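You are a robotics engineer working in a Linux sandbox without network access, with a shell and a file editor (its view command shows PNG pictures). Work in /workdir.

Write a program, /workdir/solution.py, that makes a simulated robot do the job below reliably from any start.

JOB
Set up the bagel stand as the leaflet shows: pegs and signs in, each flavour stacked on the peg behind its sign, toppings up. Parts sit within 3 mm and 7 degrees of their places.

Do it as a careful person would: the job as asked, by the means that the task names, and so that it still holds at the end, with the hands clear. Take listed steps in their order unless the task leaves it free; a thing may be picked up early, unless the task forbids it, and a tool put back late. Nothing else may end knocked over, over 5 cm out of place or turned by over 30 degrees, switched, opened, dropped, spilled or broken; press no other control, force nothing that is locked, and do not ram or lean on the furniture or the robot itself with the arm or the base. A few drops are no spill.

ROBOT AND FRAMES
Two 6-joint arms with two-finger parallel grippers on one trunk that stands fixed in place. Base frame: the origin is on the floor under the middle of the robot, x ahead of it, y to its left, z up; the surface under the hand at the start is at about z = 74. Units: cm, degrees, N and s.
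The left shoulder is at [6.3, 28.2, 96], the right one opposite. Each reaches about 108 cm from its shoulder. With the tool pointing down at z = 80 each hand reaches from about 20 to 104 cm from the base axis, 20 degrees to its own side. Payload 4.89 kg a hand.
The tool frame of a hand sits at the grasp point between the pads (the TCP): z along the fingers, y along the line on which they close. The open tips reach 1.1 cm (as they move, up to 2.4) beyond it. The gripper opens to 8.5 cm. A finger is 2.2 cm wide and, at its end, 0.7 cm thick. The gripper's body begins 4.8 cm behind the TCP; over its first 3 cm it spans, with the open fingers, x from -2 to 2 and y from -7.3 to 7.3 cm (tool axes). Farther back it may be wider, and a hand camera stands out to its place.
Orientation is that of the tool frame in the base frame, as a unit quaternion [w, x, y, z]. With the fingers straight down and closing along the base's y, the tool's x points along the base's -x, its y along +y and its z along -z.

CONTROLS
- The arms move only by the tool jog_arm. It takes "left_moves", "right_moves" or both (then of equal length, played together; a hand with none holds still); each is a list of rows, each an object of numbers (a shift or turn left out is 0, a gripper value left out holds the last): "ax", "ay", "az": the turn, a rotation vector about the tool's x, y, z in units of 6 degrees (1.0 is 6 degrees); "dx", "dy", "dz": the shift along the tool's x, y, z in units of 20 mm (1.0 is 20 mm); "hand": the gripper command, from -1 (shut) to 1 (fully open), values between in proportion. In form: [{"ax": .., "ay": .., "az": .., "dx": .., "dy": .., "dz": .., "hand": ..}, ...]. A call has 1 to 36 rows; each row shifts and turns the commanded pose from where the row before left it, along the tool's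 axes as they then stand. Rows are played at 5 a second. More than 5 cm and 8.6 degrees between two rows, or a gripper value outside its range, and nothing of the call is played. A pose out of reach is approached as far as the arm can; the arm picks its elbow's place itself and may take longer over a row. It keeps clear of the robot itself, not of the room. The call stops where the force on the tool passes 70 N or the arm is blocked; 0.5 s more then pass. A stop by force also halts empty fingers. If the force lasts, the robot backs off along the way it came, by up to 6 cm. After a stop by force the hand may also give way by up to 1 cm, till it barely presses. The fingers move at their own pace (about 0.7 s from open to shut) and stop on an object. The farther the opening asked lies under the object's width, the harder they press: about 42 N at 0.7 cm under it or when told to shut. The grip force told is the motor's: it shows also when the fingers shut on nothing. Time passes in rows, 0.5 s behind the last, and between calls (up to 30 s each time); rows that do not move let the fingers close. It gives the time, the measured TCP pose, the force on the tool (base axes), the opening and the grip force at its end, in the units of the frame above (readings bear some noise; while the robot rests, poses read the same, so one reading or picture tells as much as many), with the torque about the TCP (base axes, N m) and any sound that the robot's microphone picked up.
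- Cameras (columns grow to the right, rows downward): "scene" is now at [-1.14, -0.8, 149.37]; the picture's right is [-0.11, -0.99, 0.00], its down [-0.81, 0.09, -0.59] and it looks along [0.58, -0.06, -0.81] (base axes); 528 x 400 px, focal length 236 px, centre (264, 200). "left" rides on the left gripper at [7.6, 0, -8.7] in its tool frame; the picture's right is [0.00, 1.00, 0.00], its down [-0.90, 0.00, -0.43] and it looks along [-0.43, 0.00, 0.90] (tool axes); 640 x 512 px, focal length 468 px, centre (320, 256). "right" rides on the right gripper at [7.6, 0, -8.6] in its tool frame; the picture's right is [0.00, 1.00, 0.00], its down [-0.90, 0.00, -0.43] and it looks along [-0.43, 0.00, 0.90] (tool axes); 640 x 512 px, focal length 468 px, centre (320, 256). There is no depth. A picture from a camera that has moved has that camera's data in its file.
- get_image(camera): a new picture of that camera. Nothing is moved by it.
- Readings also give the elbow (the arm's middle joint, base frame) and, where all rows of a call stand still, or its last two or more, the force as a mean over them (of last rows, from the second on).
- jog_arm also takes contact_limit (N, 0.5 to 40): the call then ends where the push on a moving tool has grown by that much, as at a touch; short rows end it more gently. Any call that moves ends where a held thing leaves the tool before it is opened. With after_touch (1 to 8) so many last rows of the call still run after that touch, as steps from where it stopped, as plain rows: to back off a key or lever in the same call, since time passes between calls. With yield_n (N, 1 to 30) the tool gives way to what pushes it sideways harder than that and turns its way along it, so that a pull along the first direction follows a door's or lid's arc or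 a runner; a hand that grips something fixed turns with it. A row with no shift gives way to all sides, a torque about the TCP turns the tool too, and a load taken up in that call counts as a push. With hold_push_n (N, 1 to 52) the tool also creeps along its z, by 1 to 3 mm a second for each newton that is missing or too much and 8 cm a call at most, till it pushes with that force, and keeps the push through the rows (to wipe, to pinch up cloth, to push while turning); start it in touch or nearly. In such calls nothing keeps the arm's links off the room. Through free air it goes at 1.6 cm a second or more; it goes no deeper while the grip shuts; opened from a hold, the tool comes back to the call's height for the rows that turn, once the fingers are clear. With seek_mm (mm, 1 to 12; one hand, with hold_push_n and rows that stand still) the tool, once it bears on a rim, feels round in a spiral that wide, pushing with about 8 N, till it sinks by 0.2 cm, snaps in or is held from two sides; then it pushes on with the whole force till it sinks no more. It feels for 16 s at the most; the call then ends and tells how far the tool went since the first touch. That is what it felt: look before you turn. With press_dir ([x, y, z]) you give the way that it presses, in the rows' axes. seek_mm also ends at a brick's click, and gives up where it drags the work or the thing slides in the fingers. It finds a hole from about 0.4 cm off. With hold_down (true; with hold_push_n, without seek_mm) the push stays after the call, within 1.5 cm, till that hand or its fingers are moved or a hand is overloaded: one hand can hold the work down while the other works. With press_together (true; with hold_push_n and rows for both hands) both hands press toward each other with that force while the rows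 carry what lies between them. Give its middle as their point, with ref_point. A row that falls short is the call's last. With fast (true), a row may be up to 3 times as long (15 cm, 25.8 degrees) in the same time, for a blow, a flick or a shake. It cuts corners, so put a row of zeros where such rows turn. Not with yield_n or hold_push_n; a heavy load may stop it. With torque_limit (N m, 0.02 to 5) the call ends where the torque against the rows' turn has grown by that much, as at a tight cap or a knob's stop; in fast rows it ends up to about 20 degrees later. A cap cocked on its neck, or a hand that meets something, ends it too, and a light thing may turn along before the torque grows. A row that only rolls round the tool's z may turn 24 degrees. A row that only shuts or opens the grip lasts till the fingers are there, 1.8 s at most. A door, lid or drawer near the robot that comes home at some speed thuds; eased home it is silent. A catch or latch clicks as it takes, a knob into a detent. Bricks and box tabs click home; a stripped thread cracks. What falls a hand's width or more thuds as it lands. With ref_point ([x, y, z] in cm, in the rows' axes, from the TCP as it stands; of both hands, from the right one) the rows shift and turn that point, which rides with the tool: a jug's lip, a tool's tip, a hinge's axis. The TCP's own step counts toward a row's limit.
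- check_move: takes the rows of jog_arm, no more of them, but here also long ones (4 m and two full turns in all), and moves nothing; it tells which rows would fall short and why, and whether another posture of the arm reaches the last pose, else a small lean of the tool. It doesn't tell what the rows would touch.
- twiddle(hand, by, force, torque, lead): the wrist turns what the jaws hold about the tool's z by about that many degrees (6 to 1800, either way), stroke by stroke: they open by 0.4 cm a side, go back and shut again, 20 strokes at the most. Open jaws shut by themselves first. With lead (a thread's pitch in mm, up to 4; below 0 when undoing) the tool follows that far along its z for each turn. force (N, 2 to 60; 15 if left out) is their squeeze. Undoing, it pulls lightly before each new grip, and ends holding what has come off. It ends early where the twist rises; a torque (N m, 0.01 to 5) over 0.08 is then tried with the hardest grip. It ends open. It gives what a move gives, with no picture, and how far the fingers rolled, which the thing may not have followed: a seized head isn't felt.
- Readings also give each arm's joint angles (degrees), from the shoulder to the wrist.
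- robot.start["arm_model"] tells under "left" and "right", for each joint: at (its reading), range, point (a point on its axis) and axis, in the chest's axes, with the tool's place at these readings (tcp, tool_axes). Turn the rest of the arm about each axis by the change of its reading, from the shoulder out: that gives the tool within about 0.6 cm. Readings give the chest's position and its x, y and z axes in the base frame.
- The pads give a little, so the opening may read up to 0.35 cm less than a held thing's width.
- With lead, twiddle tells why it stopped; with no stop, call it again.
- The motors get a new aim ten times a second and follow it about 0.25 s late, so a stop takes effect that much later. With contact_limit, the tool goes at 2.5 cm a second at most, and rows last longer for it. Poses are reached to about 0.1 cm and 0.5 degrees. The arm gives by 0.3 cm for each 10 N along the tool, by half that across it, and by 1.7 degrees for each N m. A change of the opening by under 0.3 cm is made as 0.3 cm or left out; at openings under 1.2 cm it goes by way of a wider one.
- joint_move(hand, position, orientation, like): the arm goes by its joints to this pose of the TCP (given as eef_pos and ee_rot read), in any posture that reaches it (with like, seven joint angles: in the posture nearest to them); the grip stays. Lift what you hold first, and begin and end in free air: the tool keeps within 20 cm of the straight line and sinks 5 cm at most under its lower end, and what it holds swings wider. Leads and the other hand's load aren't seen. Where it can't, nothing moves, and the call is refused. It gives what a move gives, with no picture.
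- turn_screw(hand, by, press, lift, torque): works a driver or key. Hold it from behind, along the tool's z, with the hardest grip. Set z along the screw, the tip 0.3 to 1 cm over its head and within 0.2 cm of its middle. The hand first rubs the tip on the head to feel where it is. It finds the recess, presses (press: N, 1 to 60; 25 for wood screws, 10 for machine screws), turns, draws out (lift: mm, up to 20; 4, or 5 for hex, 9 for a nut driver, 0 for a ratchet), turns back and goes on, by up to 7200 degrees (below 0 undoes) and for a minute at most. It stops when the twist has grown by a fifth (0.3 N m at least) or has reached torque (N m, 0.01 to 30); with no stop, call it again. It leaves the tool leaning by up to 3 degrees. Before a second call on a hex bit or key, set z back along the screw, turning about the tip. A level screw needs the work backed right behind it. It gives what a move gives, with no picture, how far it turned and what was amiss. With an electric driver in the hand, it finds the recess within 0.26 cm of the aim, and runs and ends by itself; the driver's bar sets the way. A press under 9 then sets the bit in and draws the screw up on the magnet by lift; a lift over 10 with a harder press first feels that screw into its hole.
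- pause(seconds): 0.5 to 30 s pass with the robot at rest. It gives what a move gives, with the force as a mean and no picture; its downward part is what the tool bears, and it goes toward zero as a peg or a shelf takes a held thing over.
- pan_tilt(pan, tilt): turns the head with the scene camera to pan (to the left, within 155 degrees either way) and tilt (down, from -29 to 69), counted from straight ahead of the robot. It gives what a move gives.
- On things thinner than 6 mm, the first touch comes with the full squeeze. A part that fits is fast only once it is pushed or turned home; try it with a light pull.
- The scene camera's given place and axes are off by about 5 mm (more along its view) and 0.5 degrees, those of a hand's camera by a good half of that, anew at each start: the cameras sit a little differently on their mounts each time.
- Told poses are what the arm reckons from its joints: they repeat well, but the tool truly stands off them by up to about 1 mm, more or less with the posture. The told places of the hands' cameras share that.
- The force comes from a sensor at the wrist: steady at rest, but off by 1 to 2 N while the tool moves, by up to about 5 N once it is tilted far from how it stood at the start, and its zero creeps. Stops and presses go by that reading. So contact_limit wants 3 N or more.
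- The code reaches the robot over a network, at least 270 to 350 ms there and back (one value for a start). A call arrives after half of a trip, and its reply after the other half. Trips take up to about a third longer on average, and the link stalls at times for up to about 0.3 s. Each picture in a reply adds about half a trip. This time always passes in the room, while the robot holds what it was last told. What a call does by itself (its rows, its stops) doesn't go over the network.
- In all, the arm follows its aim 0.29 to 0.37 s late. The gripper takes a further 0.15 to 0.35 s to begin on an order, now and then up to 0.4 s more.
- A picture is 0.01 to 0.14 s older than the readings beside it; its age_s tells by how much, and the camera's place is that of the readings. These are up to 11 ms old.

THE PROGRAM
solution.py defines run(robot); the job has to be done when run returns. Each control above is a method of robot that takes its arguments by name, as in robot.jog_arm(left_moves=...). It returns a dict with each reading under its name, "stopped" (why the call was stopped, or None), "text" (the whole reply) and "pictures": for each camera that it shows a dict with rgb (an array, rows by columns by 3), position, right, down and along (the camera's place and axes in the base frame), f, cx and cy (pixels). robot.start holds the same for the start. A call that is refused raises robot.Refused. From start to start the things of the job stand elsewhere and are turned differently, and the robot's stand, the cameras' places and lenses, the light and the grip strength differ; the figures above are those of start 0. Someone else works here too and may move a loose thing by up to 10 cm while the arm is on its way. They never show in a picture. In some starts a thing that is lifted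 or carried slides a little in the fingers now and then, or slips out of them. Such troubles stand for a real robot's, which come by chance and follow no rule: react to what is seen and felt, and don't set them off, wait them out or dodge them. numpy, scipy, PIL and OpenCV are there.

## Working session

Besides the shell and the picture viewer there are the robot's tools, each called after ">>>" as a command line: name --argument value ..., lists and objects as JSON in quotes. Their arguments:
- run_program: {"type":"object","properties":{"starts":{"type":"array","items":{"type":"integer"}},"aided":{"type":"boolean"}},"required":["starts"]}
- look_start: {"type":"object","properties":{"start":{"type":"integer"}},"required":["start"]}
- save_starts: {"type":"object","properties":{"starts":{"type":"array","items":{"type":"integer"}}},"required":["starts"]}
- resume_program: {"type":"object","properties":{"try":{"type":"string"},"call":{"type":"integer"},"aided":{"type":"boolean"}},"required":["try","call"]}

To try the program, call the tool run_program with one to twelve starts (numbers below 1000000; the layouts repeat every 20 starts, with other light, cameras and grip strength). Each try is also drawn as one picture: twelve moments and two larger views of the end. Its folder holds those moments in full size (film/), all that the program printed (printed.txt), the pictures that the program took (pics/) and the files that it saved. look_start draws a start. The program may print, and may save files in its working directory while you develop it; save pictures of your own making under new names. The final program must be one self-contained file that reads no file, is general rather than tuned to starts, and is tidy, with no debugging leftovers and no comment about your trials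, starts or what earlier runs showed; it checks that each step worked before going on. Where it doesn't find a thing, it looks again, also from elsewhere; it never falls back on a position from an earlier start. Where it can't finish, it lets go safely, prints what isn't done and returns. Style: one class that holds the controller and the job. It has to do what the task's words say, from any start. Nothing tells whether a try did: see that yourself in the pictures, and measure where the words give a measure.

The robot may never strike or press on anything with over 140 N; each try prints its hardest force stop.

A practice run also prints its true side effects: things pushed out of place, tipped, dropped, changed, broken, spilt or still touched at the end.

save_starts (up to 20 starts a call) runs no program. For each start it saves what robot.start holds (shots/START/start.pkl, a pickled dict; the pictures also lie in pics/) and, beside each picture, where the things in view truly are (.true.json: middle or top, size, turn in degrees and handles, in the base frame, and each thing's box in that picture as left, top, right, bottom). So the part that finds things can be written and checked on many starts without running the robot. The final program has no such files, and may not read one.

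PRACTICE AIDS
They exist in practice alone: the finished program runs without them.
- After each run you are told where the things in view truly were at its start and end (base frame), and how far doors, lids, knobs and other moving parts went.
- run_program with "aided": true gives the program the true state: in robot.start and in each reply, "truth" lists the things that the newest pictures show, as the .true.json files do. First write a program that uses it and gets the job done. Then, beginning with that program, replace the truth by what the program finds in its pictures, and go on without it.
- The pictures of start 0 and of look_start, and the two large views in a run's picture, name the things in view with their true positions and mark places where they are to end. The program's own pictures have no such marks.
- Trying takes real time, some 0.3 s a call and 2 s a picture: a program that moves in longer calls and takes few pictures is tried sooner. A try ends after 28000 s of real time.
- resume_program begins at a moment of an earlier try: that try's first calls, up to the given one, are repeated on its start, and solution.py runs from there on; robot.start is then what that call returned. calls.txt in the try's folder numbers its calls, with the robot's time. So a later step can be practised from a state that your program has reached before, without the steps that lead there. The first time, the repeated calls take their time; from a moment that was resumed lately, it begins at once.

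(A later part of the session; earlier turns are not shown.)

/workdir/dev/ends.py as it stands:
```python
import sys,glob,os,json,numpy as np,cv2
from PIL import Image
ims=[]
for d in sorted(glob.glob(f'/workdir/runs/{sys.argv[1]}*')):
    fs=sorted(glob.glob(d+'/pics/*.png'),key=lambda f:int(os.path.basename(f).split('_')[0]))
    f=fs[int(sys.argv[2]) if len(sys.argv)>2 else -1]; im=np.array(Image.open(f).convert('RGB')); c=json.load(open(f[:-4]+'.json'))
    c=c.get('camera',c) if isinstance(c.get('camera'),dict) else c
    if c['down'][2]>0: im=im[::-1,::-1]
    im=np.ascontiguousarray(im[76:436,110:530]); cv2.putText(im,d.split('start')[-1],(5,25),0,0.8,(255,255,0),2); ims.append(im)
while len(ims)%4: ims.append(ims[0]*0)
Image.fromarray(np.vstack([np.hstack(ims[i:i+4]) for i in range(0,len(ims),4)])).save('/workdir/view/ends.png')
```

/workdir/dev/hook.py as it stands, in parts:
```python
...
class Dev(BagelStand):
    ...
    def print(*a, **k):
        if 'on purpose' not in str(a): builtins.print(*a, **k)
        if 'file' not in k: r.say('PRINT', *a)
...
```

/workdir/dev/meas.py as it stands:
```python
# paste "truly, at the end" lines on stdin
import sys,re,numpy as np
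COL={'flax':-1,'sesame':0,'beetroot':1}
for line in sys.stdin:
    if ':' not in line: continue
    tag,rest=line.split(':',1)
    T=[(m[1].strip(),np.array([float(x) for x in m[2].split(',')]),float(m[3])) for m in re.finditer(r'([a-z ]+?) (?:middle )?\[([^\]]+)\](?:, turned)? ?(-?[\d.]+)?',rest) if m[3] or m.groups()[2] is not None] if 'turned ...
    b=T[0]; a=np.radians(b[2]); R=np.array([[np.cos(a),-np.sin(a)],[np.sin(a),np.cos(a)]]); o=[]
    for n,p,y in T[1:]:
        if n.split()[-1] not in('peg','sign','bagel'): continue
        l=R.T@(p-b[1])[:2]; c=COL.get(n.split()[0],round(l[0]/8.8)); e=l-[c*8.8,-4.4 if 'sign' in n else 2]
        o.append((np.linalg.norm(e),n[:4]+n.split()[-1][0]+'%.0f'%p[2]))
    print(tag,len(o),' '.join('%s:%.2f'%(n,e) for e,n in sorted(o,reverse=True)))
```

View /workdir/view/ends.png

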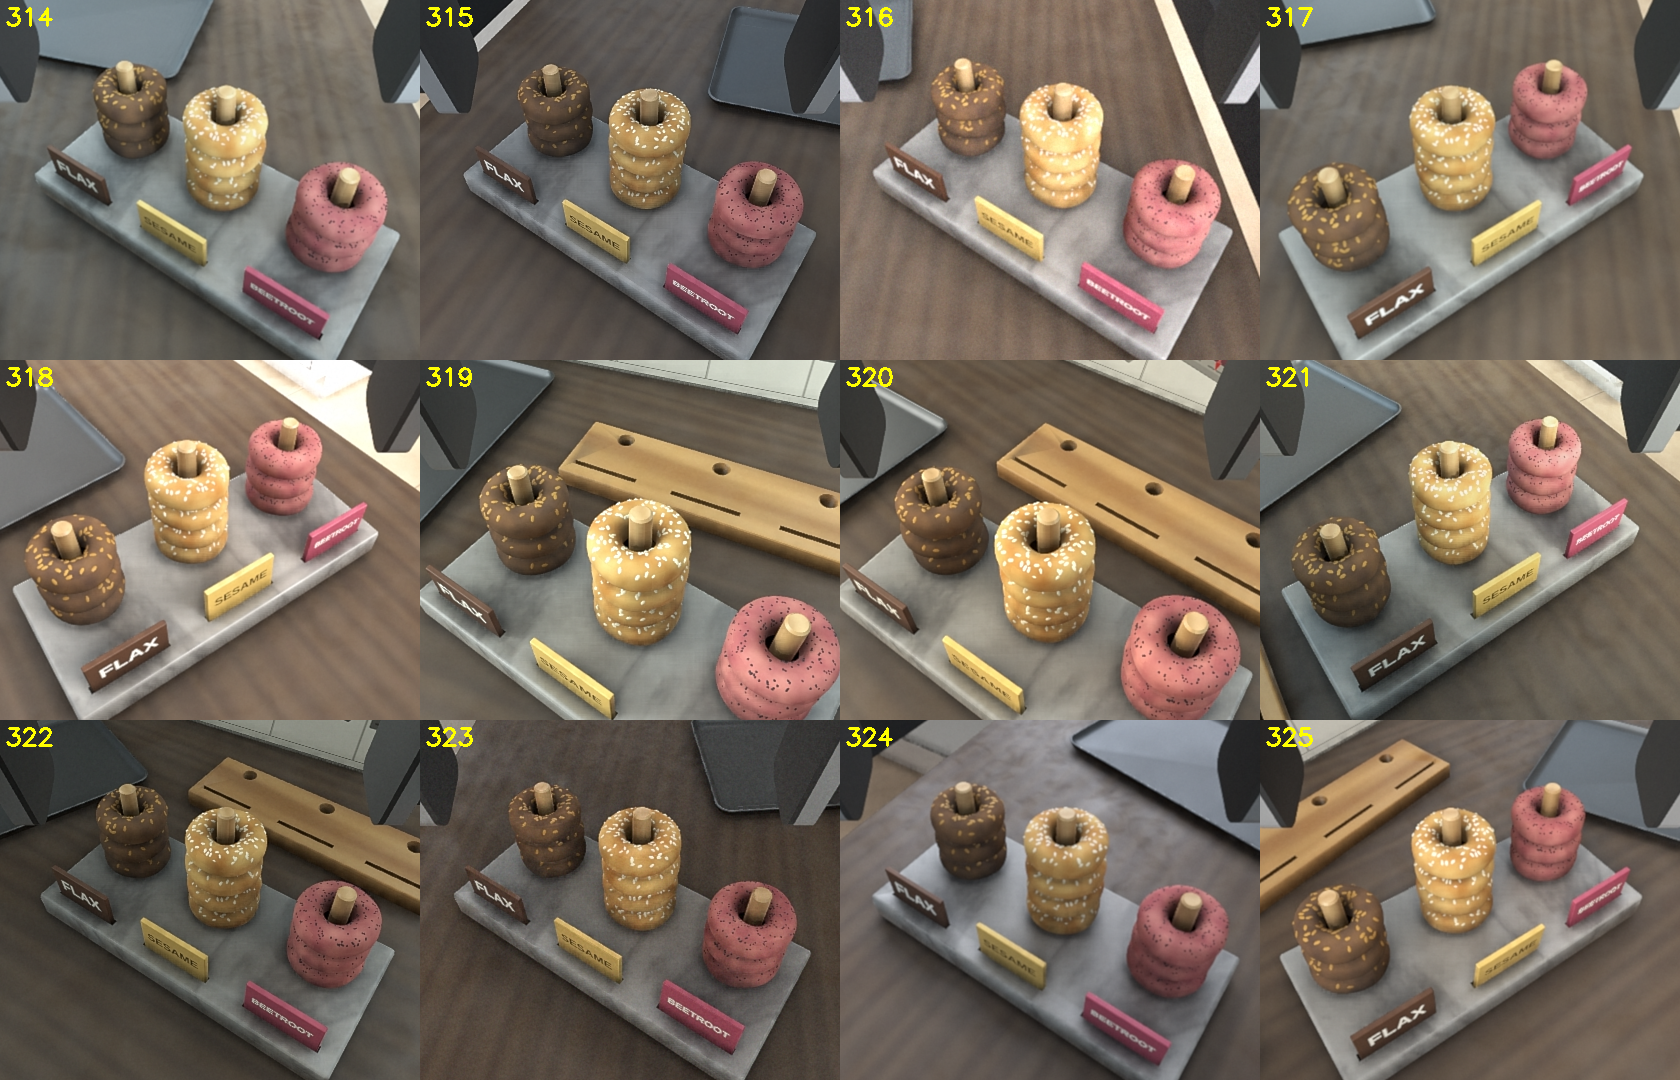

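>>> run_program --starts '[326,327,328,329,330,331,332,333]'

```text
start 326: the program ran to its end; ended at 917 s after 432 calls; force stops 0; side effects: none; picture: runs/036_start326/film.png
truly, at the start (base frame, cm): marble stand base middle [51.6, -0.3, 75.3], turned 96.0 degrees; short peg middle [68.9, -0.6, 79.2], turned -79.0 degrees; flax sign middle [66.2, -10.3, 76.9], turned -79.0 degrees; flax bagel middle [69.9, 23.1, 75.4], turned -105.0 degrees; flax bagel middle [59.4, 34.2, 75.4], turned -35.0 degrees; flax bagel middle [63.5, -20.9, 75.4], turned 49.0 degrees; long peg middle [70.6, -9.4, 80.2], turned -79.0 degrees; sesame sign middle [62.9, 7.4, 76.9], turned -79.0 degrees; sesame bagel middle [53.2, 27.7, 75.4], turned -80.0 degrees; sesame bagel middle [67.8, 32.0, 75.4], turned -10.0 degrees; sesame bagel middle [54.8, -20.9, 75.4], turned 74.0 degrees; sesame bagel middle [50.2, -28.6, 75.4], turned 144.0 degrees; short peg middle [67.2, 8.2, 79.2], turned -79.0 degrees; beetroot sign middle [64.5, -1.4, 76.9], turned -79.0 degrees; beetroot bagel middle [61.6, 25.5, 75.4], turned -55.0 degrees; beetroot bagel middle [46.1, -20.6, 75.4], turned 29.0 degrees
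truly, at the end (base frame, cm): marble stand base middle [51.6, -0.3, 75.3], turned 96.0 degrees; short peg middle [48.7, 8.2, 79.6], turned -79.0 degrees; flax sign middle [56.9, -8.6, 77.3], turned 96.0 degrees; flax bagel middle [50.6, -9.3, 77.6], turned -108.0 degrees; flax bagel middle [50.6, -9.3, 79.6], turned -91.0 degrees; flax bagel middle [50.5, -9.3, 81.6], turned 79.0 degrees; long peg middle [49.6, -0.6, 80.6], turned -79.0 degrees; sesame sign middle [55.9, 0.1, 77.3], turned 96.0 degrees; sesame bagel middle [49.7, -0.6, 77.6], turned -86.0 degrees; sesame bagel middle [49.6, -0.4, 79.6], turned -14.0 degrees; sesame bagel middle [49.5, -0.5, 83.6], turned 72.0 degrees; sesame bagel middle [49.6, -0.5, 81.6], turned -178.0 degrees; beetroot sign middle [55.0, 8.8, 77.3], turned 96.0 degrees; beetroot bagel middle [48.8, 8.2, 77.6], turned -51.0 degrees; beetroot bagel middle [48.8, 8.2, 79.6], turned 26.0 degrees; beetroot bagel middle [48.7, 8.2, 81.6], turned 96.0 degrees
The bagel stand is set up.

start 327: the program ran to its end; ended at 908 s after 448 calls; force stops 0; side effects: none; picture: runs/036_start327/film.png
truly, at the start (base frame, cm): marble stand base middle [44.8, -5.7, 75.3], turned 55.0 degrees; short peg middle [69.9, -7.4, 79.2], turned -96.0 degrees; flax sign middle [64.5, -15.9, 76.9], turned -96.0 degrees; flax bagel middle [59.4, 20.7, 75.4], turned -82.0 degrees; flax bagel middle [45.4, 26.7, 75.4], turned -12.0 degrees; flax bagel middle [66.9, -32.1, 75.4], turned 41.0 degrees; long peg middle [68.9, -16.4, 80.2], turned -96.0 degrees; sesame sign middle [66.4, 2.0, 76.9], turned -96.0 degrees; sesame bagel middle [42.2, 18.3, 75.4], turned -57.0 degrees; sesame bagel middle [54.0, 28.0, 75.4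], turned 13.0 degrees; sesame bagel middle [58.3, -30.8, 75.4], turned 66.0 degrees; sesame bagel middle [52.7, -37.8, 75.4], turned 136.0 degrees; short peg middle [70.8, 1.5, 79.2], turned -96.0 degrees; beetroot sign middle [65.5, -7.0, 76.9], turned -96.0 degrees; beetroot bagel middle [50.8, 19.6, 75.4], turned -32.0 degrees; beetroot bagel middle [49.7, -29.3, 75.4], turned 21.0 degrees
truly, at the end (base frame, cm): marble stand base middle [44.8, -5.7, 75.3], turned 55.0 degrees; flax sign middle [43.3, -15.4, 77.3], turned 55.0 degrees; flax bagel middle [38.1, -11.6, 79.6], turned -64.0 degrees; flax bagel middle [38.1, -11.7, 77.6], turned -17.0 degrees; flax bagel middle [38.0, -11.7, 81.6], turned 38.0 degrees; sesame sign middle [48.3, -8.1, 77.3], turned 55.0 degrees; sesame bagel middle [43.2, -4.4, 79.6], turned -51.0 degrees; sesame bagel middle [43.2, -4.5, 77.6], turned 26.0 degrees; sesame bagel middle [43.1, -4.5, 81.6], turned 63.0 degrees; sesame bagel middle [43.1, -4.5, 83.6], turned 135.0 degrees; beetroot sign middle [53.4, -0.9, 77.3], turned 54.0 degrees; beetroot bagel middle [48.2, 2.7, 79.6], turned 19.0 degrees; beetroot bagel middle [48.3, 2.7, 81.6], turned 86.0 degrees; small baking tray middle [57.7, -34.6, 74.6], turned -99.0 degrees; small baking tray middle [50.3, 23.5, 74.6], turned -82.0 degrees
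The bagel stand is set up.

start 328: the program ran to its end; ended at 862 s after 431 calls; force stops 0; side effects: none; picture: runs/036_start328/film.png
truly, at the start (base frame, cm): marble stand base middle [54.8, 1.9, 75.3], turned 177.0 degrees; short peg middle [84.3, -0.2, 79.2], turned -101.0 degrees; flax sign middle [78.3, -8.3, 76.9], turned -101.0 degrees; flax bagel middle [82.1, 23.7, 75.4], turned -81.0 degrees; flax bagel middle [67.9, 29.5, 75.4], turned -11.0 degrees; flax bagel middle [69.3, -21.3, 75.4], turned 72.0 degrees; long peg middle [82.6, -9.1, 80.2], turned -101.0 degrees; sesame sign middle [81.7, 9.4, 76.9], turned -101.0 degrees; sesame bagel middle [64.9, 21.1, 75.4], turned -56.0 degrees; sesame bagel middle [76.5, 31.0, 75.4], turned 14.0 degrees; sesame bagel middle [61.3, -24.6, 75.4], turned 97.0 degrees; sesame bagel middle [60.2, -33.5, 75.4], turned 167.0 degrees; short peg middle [86.0, 8.6, 79.2], turned -101.0 degrees; beetroot sign middle [80.0, 0.6, 76.9], turned -101.0 degrees; beetroot bagel middle [73.5, 22.5, 75.4], turned -31.0 degrees; beetroot bagel middle [53.2, -27.8, 75.4], turned 52.0 degrees
truly, at the end (base frame, cm): marble stand base middle [54.8, 1.9, 75.3], turned 177.0 degrees; short peg middle [46.0, 0.4, 79.6], turned -103.0 degrees; flax sign middle [63.8, 5.8, 77.3], turned 177.0 degrees; flax bagel middle [63.6, -0.5, 79.6], turned -82.0 degrees; flax bagel middle [63.5, -0.5, 77.6], turned -19.0 degrees; flax bagel middle [63.5, -0.6, 81.6], turned 78.0 degrees; long peg middle [54.8, -0.1, 80.6], turned -106.0 degrees; sesame sign middle [55.0, 6.3, 77.3], turned 177.0 degrees; sesame bagel middle [54.7, -0.1, 77.6], turned -91.0 degrees; sesame bagel middle [54.7, -0.1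, 79.6], turned 15.0 degrees; sesame bagel middle [54.7, -0.1, 81.6], turned 161.0 degrees; sesame bagel middle [54.7, 0.0, 83.6], turned -178.0 degrees; short peg middle [63.6, -0.6, 79.6], turned -103.0 degrees; beetroot sign middle [46.3, 6.8, 77.3], turned 177.0 degrees; beetroot bagel middle [46.0, 0.3, 77.6], turned -65.0 degrees; beetroot bagel middle [46.0, 0.4, 79.6], turned 74.0 degrees
The bagel stand is set up.

start 329: the program ran to its end; ended at 876 s after 437 calls; force stops 0; side effects: none; picture: runs/036_start329/film.png
truly, at the start (base frame, cm): marble stand base middle [46.6, -6.0, 75.3], turned -39.0 degrees; short peg middle [74.1, -7.9, 79.2], turned -91.0 degrees; flax sign middle [69.6, -16.8, 76.9], turned -91.0 degrees; flax bagel middle [73.7, 23.2, 75.4], turned -71.0 degrees; flax bagel middle [58.7, 26.3, 75.4], turned -1.0 degrees; flax bagel middle [61.3, -29.9, 75.4], turned 40.0 degrees; long peg middle [74.0, -16.9, 80.2], turned -91.0 degrees; sesame sign middle [69.8, 1.2, 76.9], turned -91.0 degrees; sesame bagel middle [57.3, 17.5, 75.4], turned -46.0 degrees; sesame bagel middle [66.9, 29.3, 75.4], turned 24.0 degrees; sesame bagel middle [52.7, -28.5, 75.4], turned 65.0 degrees; sesame bagel middle [47.0, -35.4, 75.4], turned 135.0 degrees; short peg middle [74.2, 1.1, 79.2], turned -91.0 degrees; beetroot sign middle [69.7, -7.8, 76.9], turned -91.0 degrees; beetroot bagel middle [65.5, 20.4, 75.4], turned -21.0 degrees; beetroot bagel middle [44.2, -26.8, 75.4], turned 20.0 degrees
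truly, at the end (base frame, cm): marble stand base middle [46.6, -6.0, 75.3], turned -39.0 degrees; short peg middle [54.8, -10.0, 79.6], turned -94.0 degrees; flax sign middle [37.1, -3.9, 77.3], turned -40.0 degrees; flax bagel middle [41.1, 1.1, 77.6], turned -90.0 degrees; flax bagel middle [41.1, 1.1, 79.6], turned 2.0 degrees; flax bagel middle [41.1, 1.2, 81.6], turned 43.0 degrees; long peg middle [47.9, -4.4, 80.6], turned -85.0 degrees; sesame sign middle [43.9, -9.4, 77.3], turned -39.0 degrees; sesame bagel middle [47.9, -4.4, 77.6], turned -41.0 degrees; sesame bagel middle [48.0, -4.5, 79.6], turned 20.0 degrees; sesame bagel middle [47.9, -4.3, 83.6], turned 72.0 degrees; sesame bagel middle [48.0, -4.4, 81.6], turned 138.0 degrees; beetroot sign middle [50.8, -15.0, 77.3], turned -39.0 degrees; beetroot bagel middle [54.7, -10.0, 77.6], turned -4.0 degrees; beetroot bagel middle [54.7, -10.0, 81.6], turned 52.0 degrees; beetroot bagel middle [54.8, -10.1, 79.6], turned 63.0 degrees
The bagel stand is set up.

start 330: the program ran to its end; ended at 837 s after 419 calls; force stops 0; side effects: none; picture: runs/036_start330/film.png
truly, at the start (base frame, cm): marble stand base middle [48.7, -6.1, 75.3], turned 171.0 degrees; short peg middle [73.9, 3.7, 79.2], turned -99.0 degrees; flax sign middle [68.3, -4.5, 76.9], turned -99.0 degrees; flax bagel middle [58.1, 19.4, 75.4], turned -97.0 degrees; flax bagel middle [46.0, 28.9, 75.4], turned -27.0 degrees; flax bagel middle [65.4, -26.1, 75.4], turned 49.0 degrees; long peg middle [72.6, -5.2, 80.2], turned -99.0 degrees; sesame sign middle [70.9, 13.3, 76.9], turned -99.0 degrees; sesame bagel middle [40.8, 21.5, 75.4], turned -72.0 degrees; sesame bagel middle [54.7, 27.9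, 75.4], turned -2.0 degrees; sesame bagel middle [56.7, -26.0, 75.4], turned 74.0 degrees; sesame bagel middle [52.2, -33.7, 75.4], turned 144.0 degrees; short peg middle [75.3, 12.6, 79.2], turned -99.0 degrees; beetroot sign middle [69.6, 4.4, 76.9], turned -99.0 degrees; beetroot bagel middle [49.5, 20.6, 75.4], turned -47.0 degrees; beetroot bagel middle [48.1, -25.7, 75.4], turned 29.0 degrees
truly, at the end (base frame, cm): marble stand base middle [48.7, -6.1, 75.3], turned 171.0 degrees; short peg middle [39.7, -6.7, 79.6], turned -100.0 degrees; flax sign middle [58.0, -3.2, 77.3], turned 170.0 degrees; flax bagel middle [57.0, -9.5, 79.6], turned -133.0 degrees; flax bagel middle [57.0, -9.4, 77.6], turned -35.0 degrees; flax bagel middle [57.0, -9.5, 81.6], turned 57.0 degrees; long peg middle [48.3, -8.1, 80.6], turned -100.0 degrees; sesame sign middle [49.3, -1.8, 77.3], turned 171.0 degrees; sesame bagel middle [48.3, -8.1, 77.6], turned -98.0 degrees; sesame bagel middle [48.3, -8.1, 83.6], turned -11.0 degrees; sesame bagel middle [48.3, -8.0, 81.6], turned 69.0 degrees; sesame bagel middle [48.4, -8.1, 79.6], turned 148.0 degrees; short peg middle [57.0, -9.5, 79.6], turned -105.0 degrees; beetroot sign middle [40.6, -0.4, 77.3], turned 171.0 degrees; beetroot bagel middle [39.6, -6.7, 77.6], turned -65.0 degrees; beetroot bagel middle [39.7, -6.7, 79.6], turned 69.0 degrees
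The bagel stand is set up.

start 331: the program ran to its end; ended at 893 s after 429 calls; force stops 0; side effects: none; picture: runs/036_start331/film.png
truly, at the start (base frame, cm): marble stand base middle [40.7, -10.0, 75.3], turned -180.0 degrees; short peg middle [65.5, -11.9, 79.2], turned -95.0 degrees; flax sign middle [60.3, -20.4, 76.9], turned -95.0 degrees; flax bagel middle [67.2, 17.4, 75.4], turned -71.0 degrees; flax bagel middle [52.2, 20.5, 75.4], turned -1.0 degrees; flax bagel middle [64.5, -31.5, 75.4], turned 60.0 degrees; long peg middle [64.7, -20.8, 80.2], turned -95.0 degrees; sesame sign middle [61.9, -2.5, 76.9], turned -95.0 degrees; sesame bagel middle [50.8, 11.6, 75.4], turned -46.0 degrees; sesame bagel middle [60.4, 23.5, 75.4], turned 24.0 degrees; sesame bagel middle [55.9, -33.1, 75.4], turned 85.0 degrees; sesame bagel middle [52.9, -41.5, 75.4], turned 155.0 degrees; short peg middle [66.3, -2.9, 79.2], turned -95.0 degrees; beetroot sign middle [61.1, -11.5, 76.9], turned -95.0 degrees; beetroot bagel middle [58.9, 14.6, 75.4], turned -21.0 degrees; beetroot bagel middle [47.3, -34.4, 75.4], turned 40.0 degrees
truly, at the end (base frame, cm): marble stand base middle [40.7, -10.0, 75.3], turned -180.0 degrees; short peg middle [31.9, -12.1, 79.6], turned -93.0 degrees; flax sign middle [49.5, -5.6, 77.3], turned -180.0 degrees; flax bagel middle [49.4, -11.9, 77.6], turned -95.0 degrees; flax bagel middle [49.4, -12.0, 79.6], turned -6.0 degrees; flax bagel middle [49.5, -11.9, 81.6], turned 69.0 degrees; long peg middle [40.7, -12.1, 80.6], turned -95.0 degrees; sesame sign middle [40.6, -5.6, 77.3], turned 180.0 degrees; sesame bagel middle [40.8, -12.0, 79.6], turned -49.0 degrees; sesame bagel middle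 [40.8, -12.0, 77.6], turned 52.0 degrees; sesame bagel middle [40.7, -12.0, 81.6], turned 128.0 degrees; sesame bagel middle [40.8, -12.0, 83.6], turned -173.0 degrees; short peg middle [49.5, -12.0, 79.6], turned -100.0 degrees; beetroot sign middle [31.8, -5.8, 77.3], turned -180.0 degrees; beetroot bagel middle [31.9, -12.0, 77.6], turned -32.0 degrees; beetroot bagel middle [31.9, -12.1, 79.6], turned 75.0 degrees
The bagel stand is set up.

start 332: the program ran to its end; ended at 1008 s after 493 calls; force stops 0; side effects: none; picture: runs/036_start332/film.png
truly, at the start (base frame, cm): marble stand base middle [50.2, -10.5, 75.3], turned 53.0 degrees; short peg middle [73.9, -11.0, 79.2], turned -86.0 degrees; flax sign middle [70.2, -20.4, 76.9], turned -86.0 degrees; flax bagel middle [70.9, 10.4, 75.4], turned -98.0 degrees; flax bagel middle [59.1, 20.2, 75.4], turned -28.0 degrees; flax bagel middle [61.1, -35.8, 75.4], turned 40.0 degrees; long peg middle [74.6, -20.0, 80.2], turned -86.0 degrees; sesame sign middle [68.8, -2.4, 76.9], turned -86.0 degrees; sesame bagel middle [53.7, 13.0, 75.4], turned -73.0 degrees; sesame bagel middle [67.7, 19.0, 75.4], turned -3.0 degrees; sesame bagel middle [52.5, -34.4, 75.4], turned 65.0 degrees; sesame bagel middle [46.8, -41.3, 75.4], turned 135.0 degrees; short peg middle [73.2, -2.1, 79.2], turned -86.0 degrees; beetroot sign middle [69.5, -11.4, 76.9], turned -86.0 degrees; beetroot bagel middle [62.3, 11.8, 75.4], turned -48.0 degrees; beetroot bagel middle [44.0, -32.8, 75.4], turned 20.0 degrees
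truly, at the end (base frame, cm): marble stand base middle [50.2, -10.5, 75.3], turned 53.0 degrees; flax sign middle [48.4, -20.2, 77.3], turned 52.0 degrees; flax bagel middle [43.2, -16.3, 79.6], turned -148.0 degrees; flax bagel middle [43.3, -16.3, 81.6], turned 37.0 degrees; sesame sign middle [53.7, -13.2, 77.3], turned 53.0 degrees; sesame bagel middle [48.6, -9.3, 77.6], turned -45.0 degrees; sesame bagel middle [48.6, -9.2, 79.6], turned -8.0 degrees; sesame bagel middle [48.6, -9.3, 81.6], turned 59.0 degrees; sesame bagel middle [48.6, -9.3, 83.6], turned 127.0 degrees; beetroot sign middle [59.0, -6.2, 77.3], turned 53.0 degrees; beetroot bagel middle [54.0, -2.3, 77.6], turned -19.0 degrees; beetroot bagel middle [53.9, -2.3, 79.6], turned 19.0 degrees; beetroot bagel middle [54.0, -2.3, 81.6], turned 88.0 degrees; small baking tray middle [51.8, -38.3, 74.6], turned -100.0 degrees
sesame bagel: the sesame bagel slipped out
The bagel stand is set up.

start 333: the program ran to its end; ended at 905 s after 452 calls; force stops 0; side effects: none; picture: runs/036_start333/film.png
truly, at the start (base frame, cm): marble stand base middle [43.6, 3.5, 75.3], turned 8.0 degrees; short peg middle [68.3, 2.6, 79.2], turned -83.0 degrees; flax sign middle [65.1, -6.9, 76.9], turned -83.0 degrees; flax bagel middle [62.8, 22.6, 75.4], turned -93.0 degrees; flax bagel middle [50.1, 31.1, 75.4], turned -23.0 degrees; flax bagel middle [71.8, -20.9, 75.4], turned 76.0 degrees; long peg middle [69.4, -6.4, 80.2], turned -83.0 degrees; sesame sign middle [62.9, 11.0, 76.9], turned -83.0 degrees; sesame bagel middle [45.4, 23.4, 75.4], turned -68.0 degrees; sesame bagel middle [58.7, 30.8, 75.4], turned 2.0 degrees; sesame bagel middle [64.0, -24.8, 75.4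], turned 101.0 degrees; sesame bagel middle [63.5, -33.8, 75.4], turned 171.0 degrees; short peg middle [67.2, 11.5, 79.2], turned -83.0 degrees; beetroot sign middle [64.0, 2.0, 76.9], turned -83.0 degrees; beetroot bagel middle [54.1, 23.1, 75.4], turned -43.0 degrees; beetroot bagel middle [56.2, -28.6, 75.4], turned 56.0 degrees
truly, at the end (base frame, cm): marble stand base middle [43.6, 3.5, 75.3], turned 8.0 degrees; short peg middle [52.1, 6.7, 79.6], turned -82.0 degrees; flax sign middle [35.5, -2.0, 77.3], turned 8.0 degrees; flax bagel middle [34.6, 4.2, 77.6], turned 166.0 degrees; flax bagel middle [34.7, 4.3, 79.6], turned -17.0 degrees; flax bagel middle [34.6, 4.3, 81.6], turned 74.0 degrees; sesame sign middle [44.3, -0.8, 77.3], turned 8.0 degrees; sesame bagel middle [43.4, 5.6, 77.6], turned -69.0 degrees; sesame bagel middle [43.4, 5.6, 79.6], turned -1.0 degrees; sesame bagel middle [43.4, 5.6, 83.6], turned 135.0 degrees; sesame bagel middle [43.3, 5.6, 81.6], turned -156.0 degrees; short peg middle [34.7, 4.3, 79.6], turned -82.0 degrees; beetroot sign middle [53.0, 0.4, 77.3], turned 8.0 degrees; beetroot bagel middle [52.0, 6.7, 77.6], turned -46.0 degrees; beetroot bagel middle [52.0, 6.9, 79.6], turned 73.0 degrees; beetroot bagel middle [52.0, 6.7, 81.6], turned 164.0 degrees
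The bagel stand is set up.
```

```bash
cd /workdir; cmp solution.py runs/036_start333/solution.py && cmp solution.py runs/035_start314/solution.py && echo "same file as in runs 035 and 036"; python3 dev/meas.py <<'E'
326: marble stand base middle [51.6, -0.3, 75.3], turned 96.0 degrees; short peg middle [48.7, 8.2, 79.6], turned -79.0 degrees; flax sign middle [56.9, -8.6, 77.3], turned 96.0 degrees; flax bagel middle [50.6, -9.3, 77.6], turned -108.0 degrees; flax bagel middle [50.6, -9.3, 79.6], turned -91.0 degrees; flax bagel middle [50.5, -9.3, 81.6], turned 79.0 degrees; long peg middle [49.6, -0.6, 80.6], turned -79.0 degrees; sesame sign middle [55.9, 0.1, 77.3], turned 96.0 degrees; sesame bagel middle [49.7, -0.6, 77.6], turned -86.0 degrees; sesame bagel middle [49.6, -0.4, 79.6], turned -14.0 degrees; sesame bagel middle [49.5, -0.5, 83.6], turned 72.0 degrees; sesame bagel middle [49.6, -0.5, 81.6], turned -178.0 degrees; beetroot sign middle [55.0, 8.8, 77.3], turned 96.0 degrees; beetroot bagel middle [48.8, 8.2, 77.6], turned -51.0 degrees; beetroot bagel middle [48.8, 8.2, 79.6], turned 26.0 degrees; beetroot bagel middle [48.7, 8.2, 81.6], turned 96.0 degrees
327: marble stand base middle [44.8, -5.7, 75.3], turned 55.0 degrees; flax sign middle [43.3, -15.4, 77.3], turned 55.0 degrees; flax bagel middle [38.1, -11.6, 79.6], turned -64.0 degrees; flax bagel middle [38.1, -11.7, 77.6], turned -17.0 degrees; flax bagel middle [38.0, -11.7, 81.6], turned 38.0 degrees; sesame sign middle [48.3, -8.1, 77.3], turned 55.0 degrees; sesame bagel middle [43.2, -4.4, 79.6], turned -51.0 degrees; sesame bagel middle [43.2, -4.5, 77.6], turned 26.0 degrees; sesame bagel middle [43.1, -4.5, 81.6], turned 63.0 degrees; sesame bagel middle [43.1, -4.5, 83.6], turned 135.0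 degrees; beetroot sign middle [53.4, -0.9, 77.3], turned 54.0 degrees; beetroot bagel middle [48.2, 2.7, 79.6], turned 19.0 degrees; beetroot bagel middle [48.3, 2.7, 81.6], turned 86.0 degrees
328: marble stand base middle [54.8, 1.9, 75.3], turned 177.0 degrees; short peg middle [46.0, 0.4, 79.6], turned -103.0 degrees; flax sign middle [63.8, 5.8, 77.3], turned 177.0 degrees; flax bagel middle [63.6, -0.5, 79.6], turned -82.0 degrees; flax bagel middle [63.5, -0.5, 77.6], turned -19.0 degrees; flax bagel middle [63.5, -0.6, 81.6], turned 78.0 degrees; long peg middle [54.8, -0.1, 80.6], turned -106.0 degrees; sesame sign middle [55.0, 6.3, 77.3], turned 177.0 degrees; sesame bagel middle [54.7, -0.1, 77.6], turned -91.0 degrees; sesame bagel middle [54.7, -0.1, 79.6], turned 15.0 degrees; sesame bagel middle [54.7, -0.1, 81.6], turned 161.0 degrees; sesame bagel middle [54.7, 0.0, 83.6], turned -178.0 degrees; short peg middle [63.6, -0.6, 79.6], turned -103.0 degrees; beetroot sign middle [46.3, 6.8, 77.3], turned 177.0 degrees; beetroot bagel middle [46.0, 0.3, 77.6], turned -65.0 degrees; beetroot bagel middle [46.0, 0.4, 79.6], turned 74.0 degrees
329: marble stand base middle [46.6, -6.0, 75.3], turned -39.0 degrees; short peg middle [54.8, -10.0, 79.6], turned -94.0 degrees; flax sign middle [37.1, -3.9, 77.3], turned -40.0 degrees; flax bagel middle [41.1, 1.1, 77.6], turned -90.0 degrees; flax bagel middle [41.1, 1.1, 79.6], turned 2.0 degrees; flax bagel middle [41.1, 1.2, 81.6], turned 43.0 degrees; long peg middle [47.9, -4.4, 80.6], turned -85.0 degrees; sesame sign middle [43.9, -9.4, 77.3], turned -39.0 degrees; sesame bagel middle [47.9, -4.4, 77.6], turned -41.0 degrees; sesame bagel middle [48.0, -4.5, 79.6], turned 20.0 degrees; sesame bagel middle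 [47.9, -4.3, 83.6], turned 72.0 degrees; sesame bagel middle [48.0, -4.4, 81.6], turned 138.0 degrees; beetroot sign middle [50.8, -15.0, 77.3], turned -39.0 degrees; beetroot bagel middle [54.7, -10.0, 77.6], turned -4.0 degrees; beetroot bagel middle [54.7, -10.0, 81.6], turned 52.0 degrees; beetroot bagel middle [54.8, -10.1, 79.6], turned 63.0 degrees
330: marble stand base middle [48.7, -6.1, 75.3], turned 171.0 degrees; short peg middle [39.7, -6.7, 79.6], turned -100.0 degrees; flax sign middle [58.0, -3.2, 77.3], turned 170.0 degrees; flax bagel middle [57.0, -9.5, 79.6], turned -133.0 degrees; flax bagel middle [57.0, -9.4, 77.6], turned -35.0 degrees; flax bagel middle [57.0, -9.5, 81.6], turned 57.0 degrees; long peg middle [48.3, -8.1, 80.6], turned -100.0 degrees; sesame sign middle [49.3, -1.8, 77.3], turned 171.0 degrees; sesame bagel middle [48.3, -8.1, 77.6], turned -98.0 degrees; sesame bagel middle [48.3, -8.1, 83.6], turned -11.0 degrees; sesame bagel middle [48.3, -8.0, 81.6], turned 69.0 degrees; sesame bagel middle [48.4, -8.1, 79.6], turned 148.0 degrees; short peg middle [57.0, -9.5, 79.6], turned -105.0 degrees; beetroot sign middle [40.6, -0.4, 77.3], turned 171.0 degrees; beetroot bagel middle [39.6, -6.7, 77.6], turned -65.0 degrees; beetroot bagel middle [39.7, -6.7, 79.6], turned 69.0 degrees
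331: marble stand base middle [40.7, -10.0, 75.3], turned -180.0 degrees; short peg middle [31.9, -12.1, 79.6], turned -93.0 degrees; flax sign middle [49.5, -5.6, 77.3], turned -180.0 degrees; flax bagel middle [49.4, -11.9, 77.6], turned -95.0 degrees; flax bagel middle [49.4, -12.0, 79.6], turned -6.0 degrees; flax bagel middle [49.5, -11.9, 81.6], turned 69.0 degrees; long peg middle [40.7, -12.1, 80.6], turned -95.0 degrees; sesame sign middle [40.6, -5.6, 77.3], turned 180.0 degrees; sesame bagel middle [40.8, -12.0, 79.6], turned -49.0 degrees; sesame bagel middle [40.8, -12.0, 77.6], turned 52.0 degrees; sesame bagel middle [40.7, -12.0, 81.6], turned 128.0 degrees; sesame bagel middle [40.8, -12.0, 83.6], turned -173.0 degrees; short peg middle [49.5, -12.0, 79.6], turned -100.0 degrees; beetroot sign middle [31.8, -5.8, 77.3], turned -180.0 degrees; beetroot bagel middle [31.9, -12.0, 77.6], turned -32.0 degrees; beetroot bagel middle [31.9, -12.1, 79.6], turned 75.0 degrees
332: marble stand base middle [50.2, -10.5, 75.3], turned 53.0 degrees; flax sign middle [48.4, -20.2, 77.3], turned 52.0 degrees; flax bagel middle [43.2, -16.3, 79.6], turned -148.0 degrees; flax bagel middle [43.3, -16.3, 81.6], turned 37.0 degrees; sesame sign middle [53.7, -13.2, 77.3], turned 53.0 degrees; sesame bagel middle [48.6, -9.3, 77.6], turned -45.0 degrees; sesame bagel middle [48.6, -9.2, 79.6], turned -8.0 degrees; sesame bagel middle [48.6, -9.3, 81.6], turned 59.0 degrees; sesame bagel middle [48.6, -9.3, 83.6], turned 127.0 degrees; beetroot sign middle [59.0, -6.2, 77.3], turned 53.0 degrees; beetroot bagel middle [54.0, -2.3, 77.6], turned -19.0 degrees; beetroot bagel middle [53.9, -2.3, 79.6], turned 19.0 degrees; beetroot bagel middle [54.0, -2.3, 81.6], turned 88.0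 degrees
333: marble stand base middle [43.6, 3.5, 75.3], turned 8.0 degrees; short peg middle [52.1, 6.7, 79.6], turned -82.0 degrees; flax sign middle [35.5, -2.0, 77.3], turned 8.0 degrees; flax bagel middle [34.6, 4.2, 77.6], turned 166.0 degrees; flax bagel middle [34.7, 4.3, 79.6], turned -17.0 degrees; flax bagel middle [34.6, 4.3, 81.6], turned 74.0 degrees; sesame sign middle [44.3, -0.8, 77.3], turned 8.0 degrees; sesame bagel middle [43.4, 5.6, 77.6], turned -69.0 degrees; sesame bagel middle [43.4, 5.6, 79.6], turned -1.0 degrees; sesame bagel middle [43.4, 5.6, 83.6], turned 135.0 degrees; sesame bagel middle [43.3, 5.6, 81.6], turned -156.0 degrees; short peg middle [34.7, 4.3, 79.6], turned -82.0 degrees; beetroot sign middle [53.0, 0.4, 77.3], turned 8.0 degrees; beetroot bagel middle [52.0, 6.7, 77.6], turned -46.0 degrees; beetroot bagel middle [52.0, 6.9, 79.6], turned 73.0 degrees; beetroot bagel middle [52.0, 6.7, 81.6], turned 164.0 degrees
E
python3 dev/ends.py 036; grep -H -v "is set up" runs/03[56]_*/printed.txt
```

```text
same file as in runs 035 and 036
326 15 sesab78:0.13 beets77:0.12 beetb80:0.12 beetb78:0.12 sesab84:0.11 sesab80:0.11 sesas77:0.10 longp81:0.09 flaxb80:0.08 flaxb78:0.08 flaxb82:0.05 shorp80:0.04 beetb82:0.04 sesab82:0.01 flaxs77:0.01
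327 12 flaxb80:0.16 sesas77:0.16 sesab80:0.16 flaxb82:0.13 beets77:0.13 beetb82:0.10 sesab84:0.08 sesab82:0.08 flaxs77:0.07 sesab78:0.07 flaxb78:0.06 beetb80:0.05
328 15 flaxb80:0.13 shorp80:0.12 beetb78:0.11 longp81:0.10 shorp80:0.10 beetb80:0.10 sesab84:0.10 beets77:0.07 flaxb78:0.06 flaxb82:0.05 flaxs77:0.04 sesas77:0.03 sesab82:0.01 sesab80:0.01 sesab78:0.01
329 15 beetb80:0.15 sesab84:0.15 sesab80:0.15 sesab82:0.15 beets77:0.14 flaxb82:0.13 flaxs77:0.11 shorp80:0.10 flaxb80:0.08 flaxb78:0.08 sesas77:0.07 sesab78:0.06 longp81:0.06 beetb82:0.02 beetb78:0.02
330 15 sesab82:0.12 flaxs77:0.11 sesas77:0.10 beets77:0.10 beetb78:0.10 flaxb78:0.09 shorp80:0.09 flaxb82:0.09 flaxb80:0.09 sesab84:0.09 sesab78:0.09 longp81:0.09 sesab80:0.03 shorp80:0.00 beetb80:0.00
331 15 beets77:0.22 flaxb78:0.14 flaxb80:0.10 sesas77:0.10 longp81:0.10 shorp80:0.10 beetb80:0.10 flaxb82:0.10 sesab84:0.10 sesab80:0.10 sesab78:0.10 beetb78:0.00 shorp80:0.00 flaxs77:0.00 sesab82:0.00
332 12 flaxb80:0.11 beetb82:0.11 beetb78:0.11 sesab80:0.10 beets77:0.08 sesas77:0.05 beetb80:0.03 flaxs77:0.03 flaxb82:0.03 sesab84:0.00 sesab82:0.00 sesab78:0.00
333 15 beetb80:0.20 sesab84:0.14 sesab80:0.14 sesab78:0.14 sesab82:0.12 sesas77:0.10 shorp80:0.10 flaxb80:0.10 flaxs77:0.08 beets77:0.08 shorp80:0.06 flaxb78:0.06 flaxb82:0.04 beetb82:0.04 beetb78:0.04
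runs/036_start332/printed.txt:sesame bagel: the sesame bagel slipped out
```

View /workdir/view/ends.png

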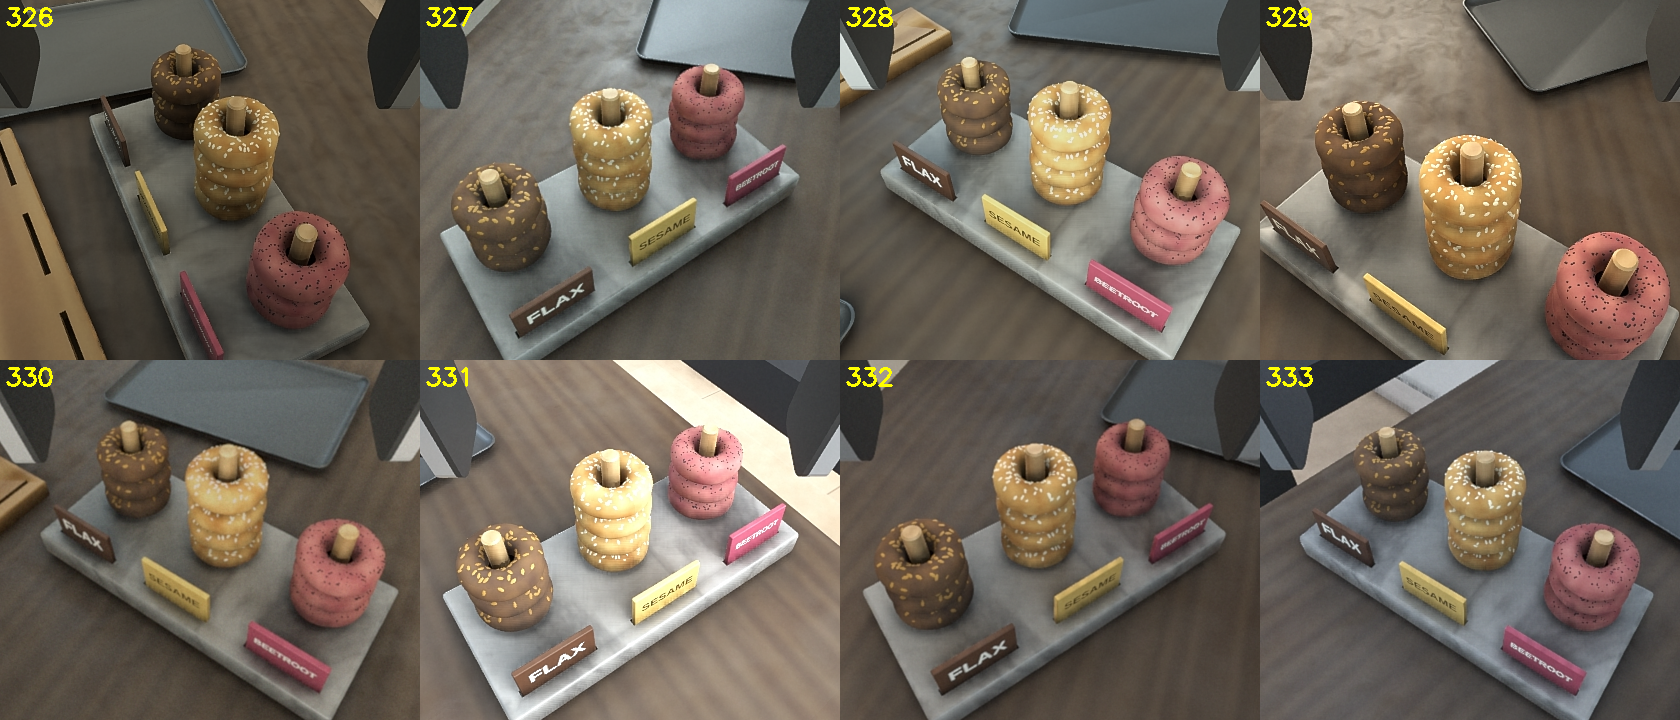

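```bash
cd /workdir && cmp solution.py /tmp/solution_v4.py && echo identical && python3 -c "import ast;t=ast.parse(open('solution.py').read());print([ (type(n).__name__, n.name) for n in t.body if isinstance(n,(ast.ClassDef,ast.FunctionDef))])" && wc -l solution.py && grep -nE "open\(|pickle|imread|imwrite|np\.load|np\.save|truth|json" solution.py | head
```

```text
identical
[('ClassDef', 'BagelStand'), ('FunctionDef', 'run')]
1549 solution.py
```

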